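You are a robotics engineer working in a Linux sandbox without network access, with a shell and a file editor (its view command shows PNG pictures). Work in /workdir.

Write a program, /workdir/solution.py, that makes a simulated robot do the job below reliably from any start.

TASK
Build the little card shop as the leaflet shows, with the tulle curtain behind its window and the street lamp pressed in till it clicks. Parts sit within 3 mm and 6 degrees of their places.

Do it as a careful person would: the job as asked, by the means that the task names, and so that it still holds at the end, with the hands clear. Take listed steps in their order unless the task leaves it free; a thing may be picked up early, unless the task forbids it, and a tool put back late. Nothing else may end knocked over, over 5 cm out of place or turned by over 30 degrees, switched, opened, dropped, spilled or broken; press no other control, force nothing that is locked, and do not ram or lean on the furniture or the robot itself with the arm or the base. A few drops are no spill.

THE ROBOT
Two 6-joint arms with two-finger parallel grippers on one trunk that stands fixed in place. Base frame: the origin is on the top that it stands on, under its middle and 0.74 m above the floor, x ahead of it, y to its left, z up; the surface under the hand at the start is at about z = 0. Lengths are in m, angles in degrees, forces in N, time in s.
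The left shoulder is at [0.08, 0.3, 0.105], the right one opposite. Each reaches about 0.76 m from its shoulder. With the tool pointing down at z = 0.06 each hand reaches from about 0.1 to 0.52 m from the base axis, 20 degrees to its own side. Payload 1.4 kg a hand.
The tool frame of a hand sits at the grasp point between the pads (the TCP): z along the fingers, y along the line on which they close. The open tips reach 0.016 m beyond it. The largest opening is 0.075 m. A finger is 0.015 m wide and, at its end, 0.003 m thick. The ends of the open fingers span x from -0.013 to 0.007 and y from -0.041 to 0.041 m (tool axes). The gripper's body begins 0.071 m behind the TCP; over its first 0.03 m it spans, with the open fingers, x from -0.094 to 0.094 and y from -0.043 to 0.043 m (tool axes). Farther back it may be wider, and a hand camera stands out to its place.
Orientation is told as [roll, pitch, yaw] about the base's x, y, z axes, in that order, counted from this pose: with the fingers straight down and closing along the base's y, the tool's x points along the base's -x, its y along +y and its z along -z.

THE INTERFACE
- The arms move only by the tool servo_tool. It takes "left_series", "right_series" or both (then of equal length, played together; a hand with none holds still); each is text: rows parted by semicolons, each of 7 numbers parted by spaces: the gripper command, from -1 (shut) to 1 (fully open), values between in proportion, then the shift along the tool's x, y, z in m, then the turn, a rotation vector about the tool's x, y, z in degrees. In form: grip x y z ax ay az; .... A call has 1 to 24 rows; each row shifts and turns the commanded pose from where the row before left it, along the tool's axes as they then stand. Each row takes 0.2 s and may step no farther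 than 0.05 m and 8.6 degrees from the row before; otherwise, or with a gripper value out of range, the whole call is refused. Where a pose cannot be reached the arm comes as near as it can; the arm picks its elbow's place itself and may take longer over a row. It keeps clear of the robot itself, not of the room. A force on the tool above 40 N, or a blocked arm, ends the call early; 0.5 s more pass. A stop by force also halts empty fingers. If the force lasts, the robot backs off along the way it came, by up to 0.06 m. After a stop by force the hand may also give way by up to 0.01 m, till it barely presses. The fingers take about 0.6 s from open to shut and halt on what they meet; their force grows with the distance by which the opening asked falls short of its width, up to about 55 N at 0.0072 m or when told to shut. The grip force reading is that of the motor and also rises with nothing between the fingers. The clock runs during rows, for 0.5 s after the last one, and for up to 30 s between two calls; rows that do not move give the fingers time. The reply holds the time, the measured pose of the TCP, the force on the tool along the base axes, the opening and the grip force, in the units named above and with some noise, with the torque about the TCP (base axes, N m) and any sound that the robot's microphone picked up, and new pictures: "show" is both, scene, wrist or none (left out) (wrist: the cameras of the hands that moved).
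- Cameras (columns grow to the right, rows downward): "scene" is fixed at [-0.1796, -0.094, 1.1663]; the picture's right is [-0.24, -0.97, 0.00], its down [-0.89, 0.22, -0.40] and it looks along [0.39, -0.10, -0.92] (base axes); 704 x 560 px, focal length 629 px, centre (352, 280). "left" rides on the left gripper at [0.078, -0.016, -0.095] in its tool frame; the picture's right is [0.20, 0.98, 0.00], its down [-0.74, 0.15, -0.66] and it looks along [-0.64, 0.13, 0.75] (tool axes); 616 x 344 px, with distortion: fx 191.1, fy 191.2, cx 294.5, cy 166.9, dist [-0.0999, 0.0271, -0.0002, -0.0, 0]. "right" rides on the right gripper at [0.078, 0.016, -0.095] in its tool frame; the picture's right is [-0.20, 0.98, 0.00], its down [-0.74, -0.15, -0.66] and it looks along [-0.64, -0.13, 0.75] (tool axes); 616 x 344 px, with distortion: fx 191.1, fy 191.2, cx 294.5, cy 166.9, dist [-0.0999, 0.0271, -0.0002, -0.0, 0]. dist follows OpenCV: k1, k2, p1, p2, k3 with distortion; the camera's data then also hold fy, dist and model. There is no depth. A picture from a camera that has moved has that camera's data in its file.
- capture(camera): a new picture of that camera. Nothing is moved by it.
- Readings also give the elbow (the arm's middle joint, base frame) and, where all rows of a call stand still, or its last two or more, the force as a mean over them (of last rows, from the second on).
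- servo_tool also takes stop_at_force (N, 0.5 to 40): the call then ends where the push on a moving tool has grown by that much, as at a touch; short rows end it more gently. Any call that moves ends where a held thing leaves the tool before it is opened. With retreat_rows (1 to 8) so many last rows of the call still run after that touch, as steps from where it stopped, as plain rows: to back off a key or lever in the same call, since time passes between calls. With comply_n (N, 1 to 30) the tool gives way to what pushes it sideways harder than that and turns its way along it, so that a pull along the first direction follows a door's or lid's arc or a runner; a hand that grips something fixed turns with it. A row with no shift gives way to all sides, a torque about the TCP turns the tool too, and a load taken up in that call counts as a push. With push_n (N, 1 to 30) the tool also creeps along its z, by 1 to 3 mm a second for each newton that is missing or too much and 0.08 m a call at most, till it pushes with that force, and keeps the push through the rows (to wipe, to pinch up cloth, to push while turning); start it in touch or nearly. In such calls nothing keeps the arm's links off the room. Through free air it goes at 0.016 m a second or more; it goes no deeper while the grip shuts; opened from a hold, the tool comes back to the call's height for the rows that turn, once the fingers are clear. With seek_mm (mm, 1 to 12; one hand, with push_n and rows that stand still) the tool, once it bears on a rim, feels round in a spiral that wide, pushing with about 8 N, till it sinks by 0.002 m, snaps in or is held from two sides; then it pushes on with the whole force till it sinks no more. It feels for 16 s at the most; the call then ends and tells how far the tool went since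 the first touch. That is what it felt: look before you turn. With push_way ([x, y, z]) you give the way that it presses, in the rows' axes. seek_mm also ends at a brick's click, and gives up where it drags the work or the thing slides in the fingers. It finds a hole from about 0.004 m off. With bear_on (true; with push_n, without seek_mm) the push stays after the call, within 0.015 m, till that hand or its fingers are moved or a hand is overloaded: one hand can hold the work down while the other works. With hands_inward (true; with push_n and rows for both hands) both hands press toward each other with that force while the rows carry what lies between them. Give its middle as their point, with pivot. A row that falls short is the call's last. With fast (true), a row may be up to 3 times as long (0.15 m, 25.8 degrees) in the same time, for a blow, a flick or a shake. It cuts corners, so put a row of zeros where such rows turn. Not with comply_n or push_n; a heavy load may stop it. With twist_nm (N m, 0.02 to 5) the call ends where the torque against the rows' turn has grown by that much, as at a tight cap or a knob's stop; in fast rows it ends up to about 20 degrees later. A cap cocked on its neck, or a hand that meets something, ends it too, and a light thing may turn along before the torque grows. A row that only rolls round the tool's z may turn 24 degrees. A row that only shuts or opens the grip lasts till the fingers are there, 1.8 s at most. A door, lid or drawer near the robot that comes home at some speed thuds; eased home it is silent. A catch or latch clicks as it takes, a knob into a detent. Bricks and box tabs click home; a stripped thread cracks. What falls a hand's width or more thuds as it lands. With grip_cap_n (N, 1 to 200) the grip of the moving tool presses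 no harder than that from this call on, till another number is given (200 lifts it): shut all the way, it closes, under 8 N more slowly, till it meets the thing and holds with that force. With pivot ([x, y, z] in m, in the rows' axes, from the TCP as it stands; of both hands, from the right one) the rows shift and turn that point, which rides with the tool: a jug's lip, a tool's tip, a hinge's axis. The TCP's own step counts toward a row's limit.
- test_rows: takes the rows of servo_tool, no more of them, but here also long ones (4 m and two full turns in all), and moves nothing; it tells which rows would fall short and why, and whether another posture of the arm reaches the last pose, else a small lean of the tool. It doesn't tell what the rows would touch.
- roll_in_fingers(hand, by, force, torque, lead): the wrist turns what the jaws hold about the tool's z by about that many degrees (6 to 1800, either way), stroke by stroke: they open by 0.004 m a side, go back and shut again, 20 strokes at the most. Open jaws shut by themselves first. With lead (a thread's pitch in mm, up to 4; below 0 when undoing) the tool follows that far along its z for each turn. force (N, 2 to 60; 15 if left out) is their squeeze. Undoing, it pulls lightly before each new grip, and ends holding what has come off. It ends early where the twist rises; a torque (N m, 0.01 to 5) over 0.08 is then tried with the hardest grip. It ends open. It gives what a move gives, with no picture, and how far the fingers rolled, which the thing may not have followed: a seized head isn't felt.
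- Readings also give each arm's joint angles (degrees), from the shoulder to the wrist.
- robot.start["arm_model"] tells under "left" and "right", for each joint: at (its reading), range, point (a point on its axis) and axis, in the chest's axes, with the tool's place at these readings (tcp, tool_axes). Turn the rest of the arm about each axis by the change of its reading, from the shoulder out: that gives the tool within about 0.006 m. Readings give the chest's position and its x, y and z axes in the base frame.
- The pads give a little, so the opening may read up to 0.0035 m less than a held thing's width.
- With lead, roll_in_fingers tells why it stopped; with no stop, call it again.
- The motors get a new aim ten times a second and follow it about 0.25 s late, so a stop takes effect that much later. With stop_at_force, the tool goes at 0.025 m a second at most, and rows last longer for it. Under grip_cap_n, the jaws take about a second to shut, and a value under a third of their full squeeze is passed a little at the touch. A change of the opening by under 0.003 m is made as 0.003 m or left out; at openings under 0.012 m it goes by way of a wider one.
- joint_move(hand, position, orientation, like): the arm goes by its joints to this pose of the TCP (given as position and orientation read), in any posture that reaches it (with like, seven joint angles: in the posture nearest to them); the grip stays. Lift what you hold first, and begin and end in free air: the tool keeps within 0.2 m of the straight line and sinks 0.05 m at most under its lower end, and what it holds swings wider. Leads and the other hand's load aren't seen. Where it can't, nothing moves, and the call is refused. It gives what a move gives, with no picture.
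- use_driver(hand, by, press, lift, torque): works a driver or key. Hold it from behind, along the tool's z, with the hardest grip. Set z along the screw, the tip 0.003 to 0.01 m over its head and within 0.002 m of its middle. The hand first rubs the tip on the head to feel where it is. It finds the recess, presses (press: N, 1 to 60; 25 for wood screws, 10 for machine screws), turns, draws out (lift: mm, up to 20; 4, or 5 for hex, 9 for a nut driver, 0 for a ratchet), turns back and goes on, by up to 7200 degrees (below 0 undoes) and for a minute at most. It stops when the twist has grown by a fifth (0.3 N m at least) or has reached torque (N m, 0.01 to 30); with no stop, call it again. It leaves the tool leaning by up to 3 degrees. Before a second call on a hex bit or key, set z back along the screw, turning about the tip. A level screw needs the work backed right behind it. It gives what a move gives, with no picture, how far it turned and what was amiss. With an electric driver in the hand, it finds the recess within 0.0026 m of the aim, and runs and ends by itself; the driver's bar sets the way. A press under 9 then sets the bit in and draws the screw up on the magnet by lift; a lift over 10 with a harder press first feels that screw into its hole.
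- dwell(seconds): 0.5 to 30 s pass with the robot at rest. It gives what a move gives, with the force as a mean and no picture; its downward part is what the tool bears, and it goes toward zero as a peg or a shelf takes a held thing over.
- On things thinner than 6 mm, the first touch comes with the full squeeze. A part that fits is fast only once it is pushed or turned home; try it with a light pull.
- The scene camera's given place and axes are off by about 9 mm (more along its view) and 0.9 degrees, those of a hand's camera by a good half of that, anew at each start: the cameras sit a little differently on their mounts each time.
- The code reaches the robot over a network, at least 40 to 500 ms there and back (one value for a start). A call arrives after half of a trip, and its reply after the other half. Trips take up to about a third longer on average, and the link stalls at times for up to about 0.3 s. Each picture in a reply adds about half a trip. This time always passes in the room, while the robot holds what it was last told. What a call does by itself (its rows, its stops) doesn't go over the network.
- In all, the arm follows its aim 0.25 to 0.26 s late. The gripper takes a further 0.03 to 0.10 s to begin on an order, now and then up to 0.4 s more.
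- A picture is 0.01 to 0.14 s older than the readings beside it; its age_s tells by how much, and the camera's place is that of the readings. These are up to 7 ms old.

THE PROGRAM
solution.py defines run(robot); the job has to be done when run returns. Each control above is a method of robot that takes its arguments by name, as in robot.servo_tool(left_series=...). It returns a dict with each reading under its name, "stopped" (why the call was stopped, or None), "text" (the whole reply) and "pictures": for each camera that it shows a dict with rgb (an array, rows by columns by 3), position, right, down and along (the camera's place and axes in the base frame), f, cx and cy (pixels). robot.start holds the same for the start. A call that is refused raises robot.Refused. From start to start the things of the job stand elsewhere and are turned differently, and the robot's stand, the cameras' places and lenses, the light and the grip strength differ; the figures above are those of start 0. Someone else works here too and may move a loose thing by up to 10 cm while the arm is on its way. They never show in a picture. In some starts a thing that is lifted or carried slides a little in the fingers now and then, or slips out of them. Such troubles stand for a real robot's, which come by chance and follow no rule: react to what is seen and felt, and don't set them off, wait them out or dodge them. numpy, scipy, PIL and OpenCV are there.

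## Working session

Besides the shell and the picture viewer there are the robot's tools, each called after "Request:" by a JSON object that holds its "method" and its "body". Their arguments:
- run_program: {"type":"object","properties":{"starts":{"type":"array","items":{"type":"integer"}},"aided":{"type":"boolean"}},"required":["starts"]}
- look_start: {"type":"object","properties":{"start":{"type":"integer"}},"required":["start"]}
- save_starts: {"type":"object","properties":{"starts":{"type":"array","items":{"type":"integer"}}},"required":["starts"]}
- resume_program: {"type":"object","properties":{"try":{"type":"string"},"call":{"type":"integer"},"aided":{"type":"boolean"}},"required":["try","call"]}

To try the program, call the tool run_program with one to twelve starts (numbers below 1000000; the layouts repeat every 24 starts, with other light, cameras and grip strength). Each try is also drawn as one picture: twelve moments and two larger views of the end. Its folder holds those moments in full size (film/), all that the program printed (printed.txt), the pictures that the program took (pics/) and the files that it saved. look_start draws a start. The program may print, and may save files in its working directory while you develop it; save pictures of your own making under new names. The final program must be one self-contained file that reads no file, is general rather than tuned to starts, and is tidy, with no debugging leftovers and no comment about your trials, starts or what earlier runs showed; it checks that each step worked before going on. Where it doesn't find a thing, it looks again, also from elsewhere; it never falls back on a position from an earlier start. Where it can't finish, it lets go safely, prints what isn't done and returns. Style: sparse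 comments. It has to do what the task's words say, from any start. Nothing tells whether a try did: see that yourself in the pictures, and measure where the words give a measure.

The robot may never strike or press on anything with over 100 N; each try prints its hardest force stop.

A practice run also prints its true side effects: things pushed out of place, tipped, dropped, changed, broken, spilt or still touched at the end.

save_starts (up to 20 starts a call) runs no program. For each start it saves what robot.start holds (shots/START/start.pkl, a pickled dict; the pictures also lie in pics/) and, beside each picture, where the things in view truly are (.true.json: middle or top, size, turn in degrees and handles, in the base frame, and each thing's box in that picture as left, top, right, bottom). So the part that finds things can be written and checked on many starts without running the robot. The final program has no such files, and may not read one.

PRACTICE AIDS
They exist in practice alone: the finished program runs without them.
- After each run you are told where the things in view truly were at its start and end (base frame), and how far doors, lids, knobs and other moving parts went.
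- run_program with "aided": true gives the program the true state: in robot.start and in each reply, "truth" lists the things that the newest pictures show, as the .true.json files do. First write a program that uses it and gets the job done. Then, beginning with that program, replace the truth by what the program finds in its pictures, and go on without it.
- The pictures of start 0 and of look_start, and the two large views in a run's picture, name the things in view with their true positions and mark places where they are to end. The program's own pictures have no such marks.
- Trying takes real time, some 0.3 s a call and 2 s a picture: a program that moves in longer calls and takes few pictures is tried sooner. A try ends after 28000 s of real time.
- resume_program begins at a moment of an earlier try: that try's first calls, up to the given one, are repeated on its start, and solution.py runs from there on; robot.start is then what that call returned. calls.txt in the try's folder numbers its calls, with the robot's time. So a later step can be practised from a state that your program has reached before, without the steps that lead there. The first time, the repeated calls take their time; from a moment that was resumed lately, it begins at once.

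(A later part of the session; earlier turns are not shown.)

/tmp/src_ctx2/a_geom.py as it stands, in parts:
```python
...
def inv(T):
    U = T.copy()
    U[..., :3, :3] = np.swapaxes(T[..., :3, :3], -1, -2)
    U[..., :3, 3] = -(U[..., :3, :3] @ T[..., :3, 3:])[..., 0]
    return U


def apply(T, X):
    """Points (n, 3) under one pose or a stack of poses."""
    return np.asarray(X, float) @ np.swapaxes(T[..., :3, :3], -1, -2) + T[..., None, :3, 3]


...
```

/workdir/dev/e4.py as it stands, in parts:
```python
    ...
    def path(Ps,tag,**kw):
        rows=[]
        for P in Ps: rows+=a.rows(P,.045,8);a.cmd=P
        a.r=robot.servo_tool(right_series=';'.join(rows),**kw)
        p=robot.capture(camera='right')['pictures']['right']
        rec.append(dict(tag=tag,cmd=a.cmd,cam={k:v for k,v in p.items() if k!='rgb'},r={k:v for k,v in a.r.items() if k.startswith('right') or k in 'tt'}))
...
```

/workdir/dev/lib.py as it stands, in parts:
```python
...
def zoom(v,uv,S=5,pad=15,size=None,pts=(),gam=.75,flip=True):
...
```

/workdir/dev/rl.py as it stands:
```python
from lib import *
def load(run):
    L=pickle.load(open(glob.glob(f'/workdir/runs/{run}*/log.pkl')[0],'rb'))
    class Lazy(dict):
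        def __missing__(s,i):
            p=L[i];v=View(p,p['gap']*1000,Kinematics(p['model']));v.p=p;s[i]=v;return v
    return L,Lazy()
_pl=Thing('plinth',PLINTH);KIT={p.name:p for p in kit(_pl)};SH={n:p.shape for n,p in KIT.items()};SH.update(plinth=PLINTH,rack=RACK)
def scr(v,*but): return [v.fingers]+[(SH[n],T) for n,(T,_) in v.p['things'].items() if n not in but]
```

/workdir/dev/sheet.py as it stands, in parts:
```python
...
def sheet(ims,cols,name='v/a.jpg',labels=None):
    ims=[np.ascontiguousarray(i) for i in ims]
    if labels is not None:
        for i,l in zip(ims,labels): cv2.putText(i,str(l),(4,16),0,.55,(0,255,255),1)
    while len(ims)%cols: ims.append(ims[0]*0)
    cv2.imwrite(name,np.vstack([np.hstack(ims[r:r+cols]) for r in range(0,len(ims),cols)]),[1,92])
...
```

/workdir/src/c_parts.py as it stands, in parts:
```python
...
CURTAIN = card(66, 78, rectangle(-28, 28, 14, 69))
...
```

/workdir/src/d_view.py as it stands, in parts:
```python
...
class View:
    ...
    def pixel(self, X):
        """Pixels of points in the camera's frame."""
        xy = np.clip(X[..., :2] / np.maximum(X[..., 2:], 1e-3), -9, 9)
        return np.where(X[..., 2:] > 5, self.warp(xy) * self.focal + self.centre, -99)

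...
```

```bash
cd /workdir && python - <<'E'
import sys;sys.path.insert(0,'/workdir/dev')
from rl import *
L,V=load('012');ims=[]
for i,p in enumerate(L):
    t=[x for x in p['truth'] if x['name'] in('tulle curtain',)]
    if t and i>=30: print(i,p['tag'],t[0]['centre'],t[0]['tilt'],t[0]['foot_top_z'])
for i in (34,35,41,50,68,71):
    v=V[i];P=L[i]['things']['plinth'][0];T=P@KIT['curtain'].seat
    ims.append(zoom(v,v.pixel(apply(inv(v.camera)@T,CURTAIN.corners)),size=(600,500),pad=15))
sheet(ims,3,labels=(34,35,41,50,68,71))
E
```

```text
30 curtain [0.207, -0.246, 0.16] 17 [0.117, 0.203]
31 curtain [0.266, -0.434, 0.156] 7 [0.115, 0.197]
32 curtain [0.27, -0.437, 0.061] 0 [0.022, 0.1]
33 curtain [0.27, -0.436, 0.058] 1 [0.019, 0.097]
34 curtain [0.271, -0.436, 0.057] 1 [0.018, 0.096]
35 curtain [0.262, -0.435, 0.046] 11 [0.008, 0.085]
36 rear wall [0.262, -0.435, 0.046] 11 [0.008, 0.085]
37 rear wall [0.262, -0.435, 0.046] 11 [0.008, 0.085]
38 rear wall [0.262, -0.435, 0.046] 11 [0.008, 0.085]
39 rear wall [0.262, -0.435, 0.046] 11 [0.008, 0.085]
40 rear wall [0.262, -0.435, 0.046] 11 [0.008, 0.085]
41 rear wall [0.262, -0.435, 0.046] 11 [0.008, 0.085]
42 rear wall [0.262, -0.435, 0.046] 11 [0.008, 0.085]
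43 rear wall [0.262, -0.435, 0.046] 11 [0.008, 0.085]
44 rear wall [0.262, -0.435, 0.046] 11 [0.008, 0.085]
45 left wall [0.262, -0.435, 0.046] 11 [0.008, 0.085]
46 left wall [0.262, -0.435, 0.046] 11 [0.008, 0.085]
47 left wall [0.262, -0.435, 0.046] 11 [0.008, 0.085]
48 left wall [0.262, -0.435, 0.046] 11 [0.008, 0.085]
49 left wall [0.262, -0.435, 0.046] 11 [0.008, 0.085]
50 left wall [0.262, -0.435, 0.046] 11 [0.008, 0.085]
51 left wall [0.262, -0.435, 0.046] 11 [0.008, 0.085]
52 left wall [0.262, -0.435, 0.046] 11 [0.008, 0.085]
53 left wall [0.262, -0.435, 0.046] 11 [0.008, 0.085]
54 right wall [0.262, -0.435, 0.046] 11 [0.008, 0.085]
55 right wall [0.262, -0.435, 0.046] 11 [0.008, 0.085]
56 right wall [0.262, -0.435, 0.046] 11 [0.008, 0.085]
57 right wall [0.262, -0.435, 0.046] 11 [0.008, 0.085]
58 right wall [0.262, -0.435, 0.046] 11 [0.008, 0.085]
59 right wall [0.262, -0.435, 0.046] 11 [0.008, 0.085]
60 right wall [0.262, -0.435, 0.046] 11 [0.008, 0.085]
61 right wall [0.262, -0.435, 0.046] 11 [0.008, 0.085]
62 right wall [0.262, -0.435, 0.046] 11 [0.008, 0.085]
63 gate [0.262, -0.435, 0.046] 11 [0.008, 0.085]
64 gate [0.262, -0.435, 0.046] 11 [0.008, 0.085]
65 gate [0.262, -0.435, 0.046] 11 [0.008, 0.085]
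66 gate [0.262, -0.435, 0.046] 11 [0.008, 0.085]
67 gate [0.262, -0.435, 0.046] 11 [0.008, 0.085]
68 gate [0.262, -0.435, 0.046] 11 [0.008, 0.085]
69 gate [0.262, -0.435, 0.046] 11 [0.008, 0.085]
70 gate [0.262, -0.435, 0.046] 11 [0.008, 0.085]
71 gate [0.262, -0.435, 0.046] 11 [0.008, 0.085]
72 front wall [0.262, -0.435, 0.046] 11 [0.008, 0.085]
73 front wall [0.262, -0.435, 0.046] 11 [0.008, 0.085]
74 front wall [0.262, -0.435, 0.046] 11 [0.008, 0.085]
75 front wall [0.262, -0.435, 0.046] 11 [0.008, 0.085]
76 front wall [0.262, -0.435, 0.046] 11 [0.008, 0.085]
77 front wall [0.262, -0.435, 0.046] 11 [0.008, 0.085]
78 front wall [0.262, -0.435, 0.046] 11 [0.008, 0.085]
79 front wall [0.262, -0.435, 0.046] 11 [0.008, 0.085]
```

```bash
cd /workdir && ls && wc -l src/*.py dev/*.py
```

```text
dev
kin0.py
mk.sh
pics
runs
shots
solution.py
src
start0
t1.py
t2.py
t3.py
t4.py
t5.py
t6.py
t7.py
t8.py
t9.py
v
  161 src/a_geom.py
  101 src/b_shape.py
  117 src/c_parts.py
  159 src/d_view.py
  142 src/e_board.py
   28 src/f_calib.py
  160 src/g_arm.py
   46 src/h_plan.py
  206 src/i_job.py
   62 dev/base0.py
  115 dev/cam0.py
   32 dev/d9.py
   26 dev/e1.py
   52 dev/e2.py
   25 dev/e3.py
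   31 dev/e4.py
   47 dev/e5.py
   60 dev/hook.py
   45 dev/lib.py
    9 dev/rl.py
   11 dev/sheet.py
   41 dev/x1.py
   62 dev/x2.py
 1738 total
```

View /workdir/v/a.jpg

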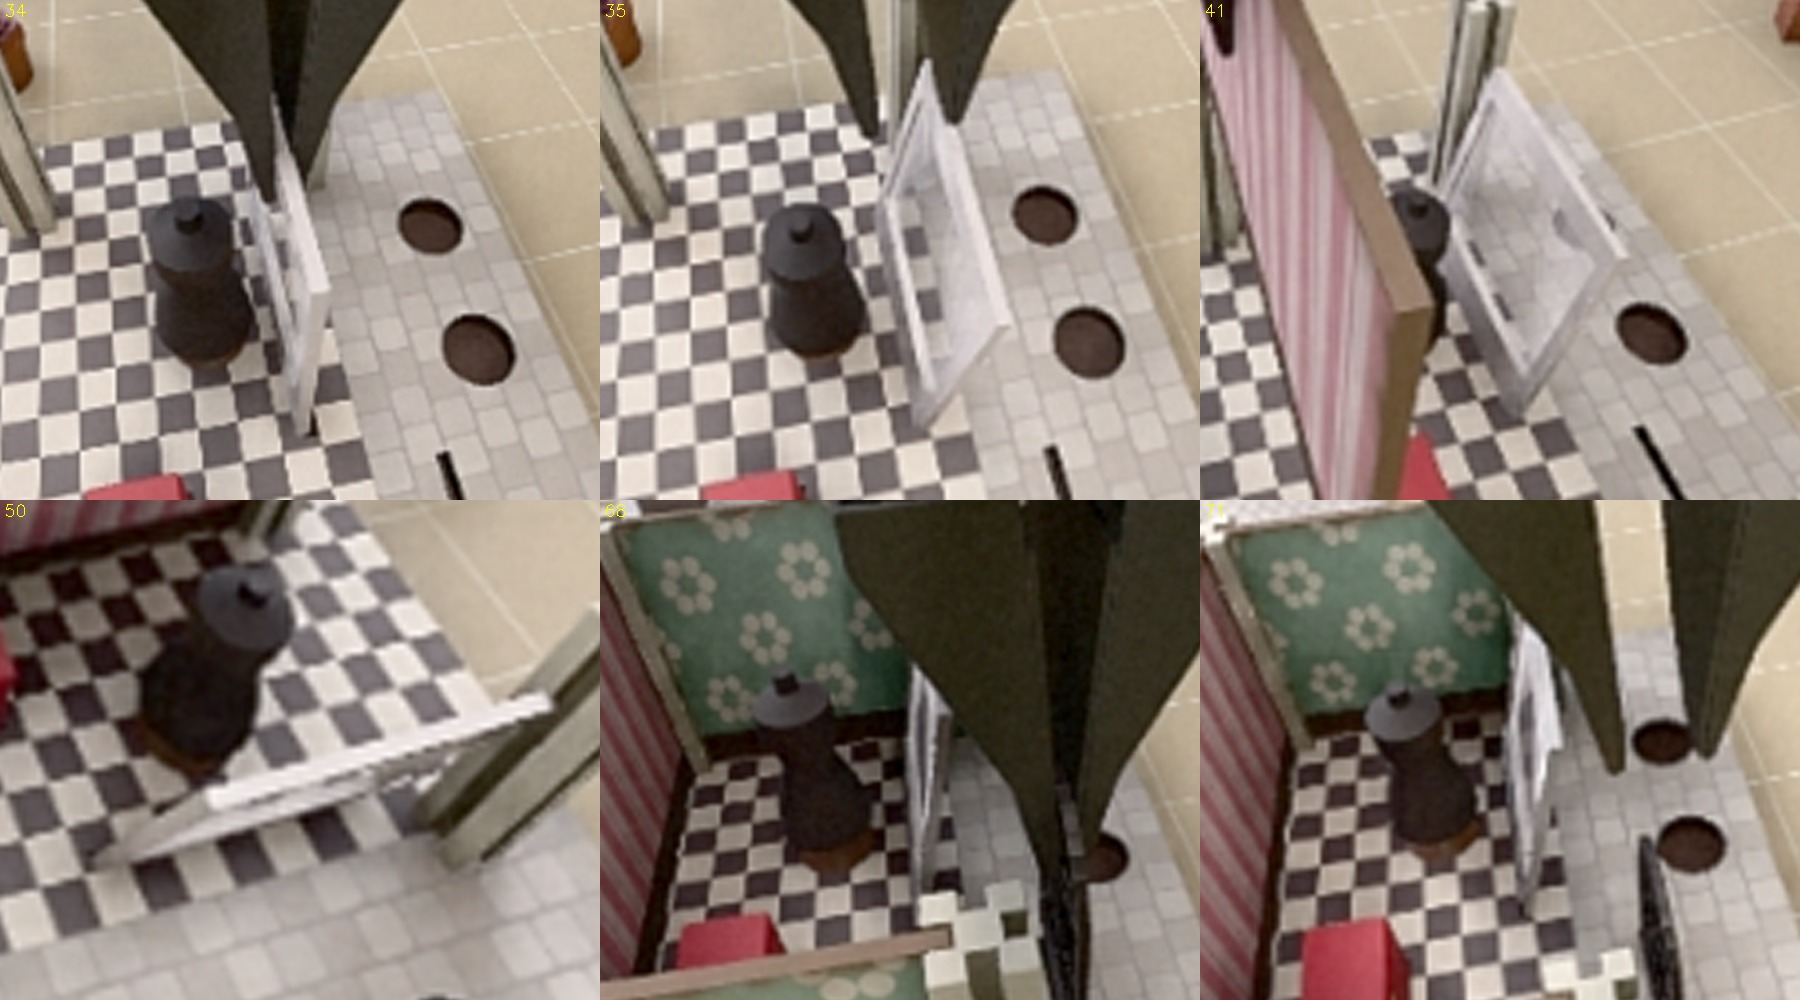

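```bash
cd /workdir && cat src/a_geom.py src/b_shape.py src/c_parts.py
```

```text
"""Builds the little card shop with the right arm and its hand camera.

Lengths are in mm and angles in degrees; poses are 4x4 matrices.
"""
import functools
import itertools
import math

import cv2
import numpy as np
from scipy.optimize import least_squares
from scipy.spatial import cKDTree
from scipy.spatial.transform import Rotation


# ---------------------------------------------------------------- poses

def shift(x=0., y=0., z=0.):
    x, y, z = np.broadcast_arrays(x, y, z)
    T = np.tile(np.eye(4), x.shape + (1, 1))
    T[..., :3, 3] = np.stack([x, y, z], -1)
    return T


def turn(axis, angle):
    a = np.radians(angle)
    i, j = {'x': (1, 2), 'y': (2, 0), 'z': (0, 1)}[axis]
    T = np.tile(np.eye(4), np.shape(a) + (1, 1))
    T[..., i, i] = T[..., j, j] = np.cos(a)
    T[..., j, i], T[..., i, j] = np.sin(a), -np.sin(a)
    return T


def frame(v):
    """Pose from a shift and a rotation vector."""
    v = np.asarray(v, float)
    T = shift(v[..., 0], v[..., 1], v[..., 2])
    R = Rotation.from_rotvec(v[..., 3:].reshape(-1, 3), degrees=True).as_matrix()
    T[..., :3, :3] = R.reshape(v.shape[:-1] + (3, 3))
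    return T


def vector(T):
    w = Rotation.from_matrix(T[..., :3, :3].reshape(-1, 3, 3)).as_rotvec(degrees=True)
    return np.concatenate([T[..., :3, 3], w.reshape(T.shape[:-2] + (3,))], -1)


def inv(T):
    U = T.copy()
    U[..., :3, :3] = np.swapaxes(T[..., :3, :3], -1, -2)
    U[..., :3, 3] = -(U[..., :3, :3] @ T[..., :3, 3:])[..., 0]
    return U


def apply(T, X):
    """Points (n, 3) under one pose or a stack of poses."""
    return np.asarray(X, float) @ np.swapaxes(T[..., :3, :3], -1, -2) + T[..., None, :3, 3]


def unit(v):
    return v / (np.linalg.norm(v, axis=-1, keepdims=True) + 1e-12)


def wrap(angle):
    return (angle + 180) % 360 - 180


def yaw_of(T):
    return np.degrees(np.arctan2(T[..., 1, 0], T[..., 0, 0]))


def tilt_of(T):
    return np.degrees(np.arccos(np.clip(T[..., 2, 2], -1, 1)))


def level(T, z):
    return shift(T[0, 3], T[1, 3], z) @ turn('z', yaw_of(T))


def grid(*axes):
    return np.stack(np.meshgrid(*axes, indexing='ij'), -1).reshape(-1, len(axes)).astype(float)


def span(reach, step):
    n = round(reach / step)
    return np.arange(-n, n + 1) * step


# ---------------------------------------------------------------- the arm

DOWN = turn('y', 180)
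BASE = np.array([60., -300., 0.])
WRIST_TO_TCP = shift(44, 0, 166.3)
LOWEST = np.array([-148, -88, 2, -88, 2, -118.])
HIGHEST = np.array([173, 118, 175, 88, 178, 118.])
MOUNT = np.array([[-.20277, -.73895, -.64252, 76.71], [.97923, -.15286, -.13323, 16.4],
                  [.00023, -.65619, .7546, -93.86], [0, 0, 0, 1]])
MOUNT = frame(vector(MOUNT))


class Kinematics:
    """The arm as its motors read it or, given a calibration, as it truly stands.

    A calibration holds six joint offsets, the camera's shift and turn on its mount,
    and the height and lean of the arm's stand.
    """

    def __init__(self, calibration=None):
        self.values = x = np.zeros(15) if calibration is None else calibration
        self.give = 0 if calibration is None else np.array([0, .35, 0, -.48, -.35, 0])
        self.mount = MOUNT @ frame(x[6:12])
        self.stand = shift(*BASE) @ shift(230) @ frame([0, 0, *x[12:], 0]) @ shift(-230)

    def error(self, q):
        lean = q - 90 * np.eye(6)[4]
        lean[..., 3] = q[..., 1:4].sum(-1) - 180
        return self.values[:6] + self.give * np.sin(np.radians(lean))

    def links(self, q):
        """Frames of the shoulder, elbow, forearm end and TCP."""
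        q = np.asarray(q, float)
        q = np.moveaxis(q + self.error(q), -1, 0)
        shoulder = self.stand @ turn('z', q[0]) @ shift(20, 0, 105) @ turn('y', q[1])
        elbow = shoulder @ shift(0, 0, 264) @ turn('y', q[2] - 90)
        forearm = elbow @ shift(245, 0, 60) @ turn('y', q[3] - 90)
        wrist = forearm @ shift(0, 0, -74) @ turn('x', 90 - q[4]) @ turn('z', -q[5]) @ DOWN
        return shoulder, elbow, forearm, wrist @ WRIST_TO_TCP

    def pose(self, q):
        return self.links(q)[-1]

    def joints(self, T):
        """Motor angles for poses of the TCP, NaN where out of reach."""
        W = inv(self.stand) @ T @ inv(WRIST_TO_TCP)
        x, y, z = np.moveaxis(W[..., :3, 3], -1, 0)
        swing = np.degrees(np.arctan2(y, x))
        M = turn('z', -swing) @ W @ DOWN
        pitch = np.arctan2(M[..., 0, 2], M[..., 2, 2])
        out, up = np.hypot(x, y) - 20 + 74 * np.sin(pitch), z - 105 + 74 * np.cos(pitch)
        a, b = 264, math.hypot(245, 60)
        cos = (out ** 2 + up ** 2 - a * a - b * b) / (2 * a * b)
        bend = np.arccos(np.where(np.abs(cos) <= 1, cos, np.nan))
        q2 = np.degrees(np.arctan2(out, up) - np.arctan2(b * np.sin(bend), a + b * np.cos(bend)))
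        q3 = np.degrees(bend + math.atan2(60, 245))
        q = np.stack([swing, q2, q3, np.degrees(pitch) + 180 - q2 - q3,
                      90 + np.degrees(np.arcsin(np.clip(M[..., 1, 2], -1, 1))),
                      -np.degrees(np.arctan2(M[..., 1, 0], M[..., 1, 1]))], -1)
        return q - self.error(q - self.values[:6])

    def room(self, q):
        """Degrees left to the nearest joint limit."""
        low = LOWEST + np.maximum(-self.values[:6] - 2, 0)
        high = HIGHEST - np.maximum(self.values[:6] - 2, 0)
        return np.nan_to_num(np.minimum(q - low, high - q).min(-1), nan=-99)

    def jacobian(self, q, point):
        """Motion, in its own axes, of a frame fixed to the tool, per degree of each joint."""
        return vector(inv(self.pose(q) @ point) @ self.pose(q + .01 * np.eye(6)) @ point).T / .01


MOTORS = Kinematics()


# ---------------------------------------------------------------- shapes

def box(x0, x1, y0, y1, z0, z1):
    return np.array([oblong(x0, x1, y0, y1, z) for z in (z0, z1)])


def oblong(x0, x1, y0, y1, z):
    return np.array([(x0, y0, z), (x1, y0, z), (x1, y1, z), (x0, y1, z)], float)


def circle(r, z, x=0., y=0., sides=24):
    a = np.arange(sides) * 2 * np.pi / sides
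    return np.stack([x + r * np.cos(a), y + r * np.sin(a), z + 0 * a], -1)


def lathe(*profile):
    return np.array([circle(r, z) for r, z in profile])


def upright(outline, y):
    return np.array([(x, y, z) for x, z in outline], float)


def panel(outline, thickness=3.):
    return np.array([upright(outline, y) for y in (thickness / 2, -thickness / 2)])


class Shape:
    """Solids lofted through convex rings, and marks (closed outlines) on their faces."""

    def __init__(self, lofts, marks=(), step=1.5):
        edges, self.pieces = [], []
        for rings in lofts:
            beside = np.roll(rings, -1, 1)
            sides = unit(np.cross(beside[1:] - rings[:-1], rings[1:] - beside[:-1]))
            axis = unit(np.cross(rings[0] - rings[0].mean(0), beside[0] - rings[0]).sum(0))
            cap = np.tile(axis, (1, rings.shape[1], 1))
            faces = np.concatenate([-cap, sides, cap])
            edges.append(np.concatenate([rings, beside, faces[:-1], faces[1:]], -1))
            edges.append(np.concatenate([rings[:-1], rings[1:], np.roll(sides, 1, 1), sides], -1))
            for low, high, n in zip(rings, rings[1:], sides):
                if (high[0] - low[0]) @ axis > .01:
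                    n, corners = np.vstack([n, -axis, axis]), np.vstack([low, high])
                    middle = corners.mean(0)
                    self.pieces.append((n, (corners @ n.T).max(0), middle,
                                        np.linalg.norm(corners - middle, axis=1).max()))
        for outline, normal in marks:
            n = np.tile(normal, (len(outline), 1))
            edges.append(np.hstack([outline, np.roll(outline, -1, 0), n, n]))
        marked = sum(len(outline) for outline, _ in marks)
        a, b, n1, n2 = np.split(np.vstack([e.reshape(-1, 12) for e in edges]), 4, 1)
        sharp = ((n1 * n2).sum(1) < .8) | (np.arange(len(a)) >= len(a) - marked)
        length = np.linalg.norm(b - a, axis=1)
        count = np.ceil(length / step).astype(int)
        k = np.repeat(np.arange(len(a)), count)
        t = np.concatenate([(np.arange(c) + .5) / max(c, 1) for c in count])
        self.points = a[k] + (b - a)[k] * t[:, None]
        self.along = (b - a)[k] / count[k, None]
        self.normals, self.sharp = np.stack([n1[k], n2[k]]), sharp[k]
        self.corners = np.vstack([rings.reshape(-1, 3) for rings in lofts])
        self.low, self.high = self.corners.min(0), self.corners.max(0)
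        solid = np.vstack([self.corners, self.points[k < len(a) - marked]])
        self.hull = solid[np.unique(np.round(solid / 4), axis=0, return_index=True)[1]]

    def hides(self, eye, X, grow):
        """Which of the sight lines from the eye to X pass through the shape."""
        ray = X - eye
        length = np.linalg.norm(ray, axis=1)
        ray, hidden = ray / length[:, None], np.zeros(len(X), bool)
        for n, d, middle, radius in self.pieces:
            ahead = np.clip(ray @ (middle - eye), 0, length)
            k = np.flatnonzero(np.linalg.norm(eye + ray * ahead[:, None] - middle, axis=1)
                               < radius + 2 * abs(grow))
            rate = ray[k] @ n.T + 1e-12
            t = (d + grow - n @ eye) / rate
            enter = np.where(rate < 0, t, 0).max(1)
            hidden[k] |= enter < np.minimum(np.where(rate > 0, t, 1e9).min(1), length[k])
        return hidden

    def distance(self, X, limit=30.):
        out = np.full(X.shape[:-1], limit)
        near = ((X > self.low - limit) & (X < self.high + limit)).all(-1)
        if near.any():
            X = X[near].T
            out[near] = np.min([(n @ X - d[:, None]).max(0) for n, d, _, _ in self.pieces], 0)
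        return np.minimum(out, limit)


def separation(shape, poses, obstacles):
    """Least distance between a shape at each of the poses and the (shape, pose) obstacles."""
    out = np.full(len(poses), 30.)
    for other, T in obstacles:
        local = inv(T) @ poses
        corners = apply(local, shape.corners)
        k = ((corners.max(1) > other.low - 30) & (corners.min(1) < other.high + 30)).all(1)
        if k.any():
            out[k] = np.min([out[k], other.distance(apply(local[k], shape.hull)).min(1),
                             shape.distance(apply(inv(local[k]), other.hull)).min(1)], 0)
    return out


# ---------------------------------------------------------------- the kit

FLOOR, POST_TOP, RAIL_TOP, RACK_FLOOR, RIDGE = 16., 101., 18., 6., 46.
UP = (0, 0, 1)
POSTS = list(itertools.product((-72, 72), (-22, 62)))
SOCKETS = [oblong(-53.5, -14.5, 23.5, 44.5, FLOOR), oblong(-7.5, 59.5, -10, -6, FLOOR),
           oblong(-58.5, -17.5, -41, -37, FLOOR), circle(11.5, FLOOR, 26, 14),
           circle(10.5, FLOOR, 6, -58), circle(10.5, FLOOR, 46, -58), circle(9.5, FLOOR, -80, -60)]


def rectangle(x0, x1, z0, z1):
    return [(x0, z0), (x1, z0), (x1, z1), (x0, z1)]


def arch(radius, centre, x=0.):
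    a = np.linspace(0, np.pi, 13)
    return [(x - radius, 0), (x + radius, 0), *zip(x + radius * np.cos(a), centre + radius * np.sin(a))]


def card(width, height, *openings):
    return Shape([panel(rectangle(-width / 2, width / 2, 0, height))],
                 [(upright(m, side * 1.5), (0, side, 0)) for m in openings for side in (1, -1)], step=2)


PLINTH = Shape([box(-100, 100, -80, 80, 0, FLOOR)]
               + [box(x - 7, x + 7, y - 7, y + 7, FLOOR, POST_TOP) for x, y in POSTS],
               [(outline, UP) for outline in SOCKETS], step=3)
RACK = Shape([box(-88, 88, -130, 130, 0, RACK_FLOOR)]
             + [box(-80, 80, y - 8, y + 8, RACK_FLOOR, RAIL_TOP) for y in span(112, 56)], step=4)
REAR_WALL, SIDE_WALL, SIGN = card(137, 84), card(77, 84), card(56, 36)
FRONT_WALL = card(137, 84, arch(16, 45, -38), rectangle(-4, 56, 14, 68))
CURTAIN = card(66, 78, rectangle(-28, 28, 14, 69))
GATE = Shape([panel(arch(20, 48))])
COUNTER = Shape([box(-19, 19, -10, 10, 0, 34)])
CHIMNEY = Shape([box(-9, 9, -9, 9, 0, 34)])
DRESS_FORM = Shape([lathe((11, 0), (11, 7), (2.5, 10), (2.5, 19.5), (13, 19.5), (11.3, 30), (7.2, 42),
                          (9.7, 54), (9.5, 60.6), (2.5, 64), (2.5, 70))])
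LAMP = Shape([lathe((9, 0), (9, 12), (3.8, 17), (3.8, 55), (6.2, 55), (7.6, 68), (8.6, 68), (.3, 76))])
POT = Shape([lathe((10, 0), (10, 21), (11.5, 21), (11.5, 24), (8, 24), (8, 29), (3, 32))])
ROOF = Shape([np.array([oblong(-85, 85, -55, 55, 0), oblong(-85, 85, -55, 55, 6),
                        oblong(-56, 56, -18, 18, 30)]), box(-52, 52, -15, 15, 30, RIDGE)],
             [(oblong(-44.5, 12.5, -2, 2, RIDGE), UP), (oblong(25.5, 44.5, -9.5, 9.5, RIDGE), UP)], step=2)

# What the hand keeps out of: the leaflets, the scene camera's pole and the arm's own foot.
ROOM = Shape([np.array([oblong(480, 700, -1000, 500, 0), oblong(640, 700, -1000, 500, 280)]),
              box(-60, 55, -55, 55, 0, 500)], step=20)
ARM_FOOT = Shape([lathe((50, 0), (50, 150)) + BASE, box(-40, 40, -102, 102, 0, 8) + BASE], step=8)
CAMERA = Shape([box(-10, 100, -5, 38, -140, -85)], step=8)


@functools.cache
def hand_shape(gap):
    """The fingers at an opening and the gripper's body, in the tool's frame."""
    sections = [(-70, -92, 23), (-60, -84, 23), (-48, -68, 23), (-25, -41, 12.5), (-11, -26, 7.5), (15, -7, 3)]
    fingers = [np.array([oblong(back, 6, *sorted([side * gap / 2, side * (gap / 2 + thick)]), z)
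                         for z, back, thick in sections]) for side in (1, -1)]
    return Shape(fingers + [box(-96, 6, -44, 44, -101, -69), box(-80, -10, -35, 35, -200, -101)], step=3)


class Thing:
    """Something that rests on the table, on another thing or in the hand."""

    def __init__(self, name, shape):
        self.name, self.shape = name, shape
        self.base = self.local = None

    @property
    def pose(self):
        return self.local if self.base is None else self.base.pose @ self.local

    def put(self, pose, base=None):
        self.base, self.local = base, pose if base is None else inv(base.pose) @ pose


class Part(Thing):
    """A piece of the kit.

    mouth: where it enters its host; depth: how far it goes in; turns: in how many ways it fits;
    holds: the (x, z) at which it may be gripped, best first; slot: where the rack keeps it.
    """

    def __init__(self, name, shape, host, mouth, depth, turns, holds, yaw=0, slot=None, force=200):
        super().__init__(name, shape)
        self.host, self.depth, self.turns, self.holds = host, depth, turns, np.array(holds)
        self.seat = shift(*mouth) @ shift(z=-depth) @ turn('z', yaw)
        self.slot = slot and shift(*slot, RACK_FLOOR)
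        self.force, self.round = force, turns > 4

    @property
    def goal(self):
        return self.host.pose @ self.seat


def kit(plinth):
    """The parts in the leaflet's order."""
    roof = Part('roof', ROOF, plinth, (0, 20, POST_TOP), 4, 1, grid([0, 15, -15], [47]))
    side = grid([0, 10, -10], [70, 77])
    return [
        Part('counter', COUNTER, plinth, (-34, 34, FLOOR), 8, 2, [(0, 31), (0, 36), (7, 31), (7, 36)]),
        Part('dress form', DRESS_FORM, plinth, (26, 14, FLOOR), 8, 24, [(0, 54)]),
        Part('curtain', CURTAIN, plinth, (26, -8, FLOOR), 8, 2, grid([0, 12, -12], [76]), slot=(40, -112)),
        Part('rear wall', REAR_WALL, plinth, (0, 62, POST_TOP), 85, 2, grid([0, 20, -20], [66, 76, 56]),
             slot=(0, 112)),
        Part('left wall', SIDE_WALL, plinth, (-72, 20, POST_TOP), 85, 2, side, 90, slot=(-40, 0)),
        Part('right wall', SIDE_WALL, plinth, (72, 20, POST_TOP), 85, 2, side, 90, slot=(40, -56)),
        Part('gate', GATE, plinth, (-38, -39, FLOOR), 8, 2, [(0, 60)], slot=(-50, -112)),
        Part('front wall', FRONT_WALL, plinth, (0, -22, POST_TOP), 85, 1,
             [(-17, 76), (0, 80), (-17, 67), (-17, 58), (-32, 76), (20, 80)], slot=(0, 56)),
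        Part('left pot', POT, plinth, (6, -58, FLOOR), 8, 24, [(0, 27)]),
        Part('right pot', POT, plinth, (46, -58, FLOOR), 8, 24, [(0, 27)]),
        Part('lamp', LAMP, plinth, (-80, -60, FLOOR), 10, 24, [(0, 63)]),
        roof,
        Part('chimney', CHIMNEY, roof, (35, 0, RIDGE), 8, 4, grid([0], [28, 33])),
        Part('sign', SIGN, roof, (-16, 0, RIDGE), 8, 2, grid([0, 10, -10], [31, 34]), slot=(-45, -56)),
    ]
```

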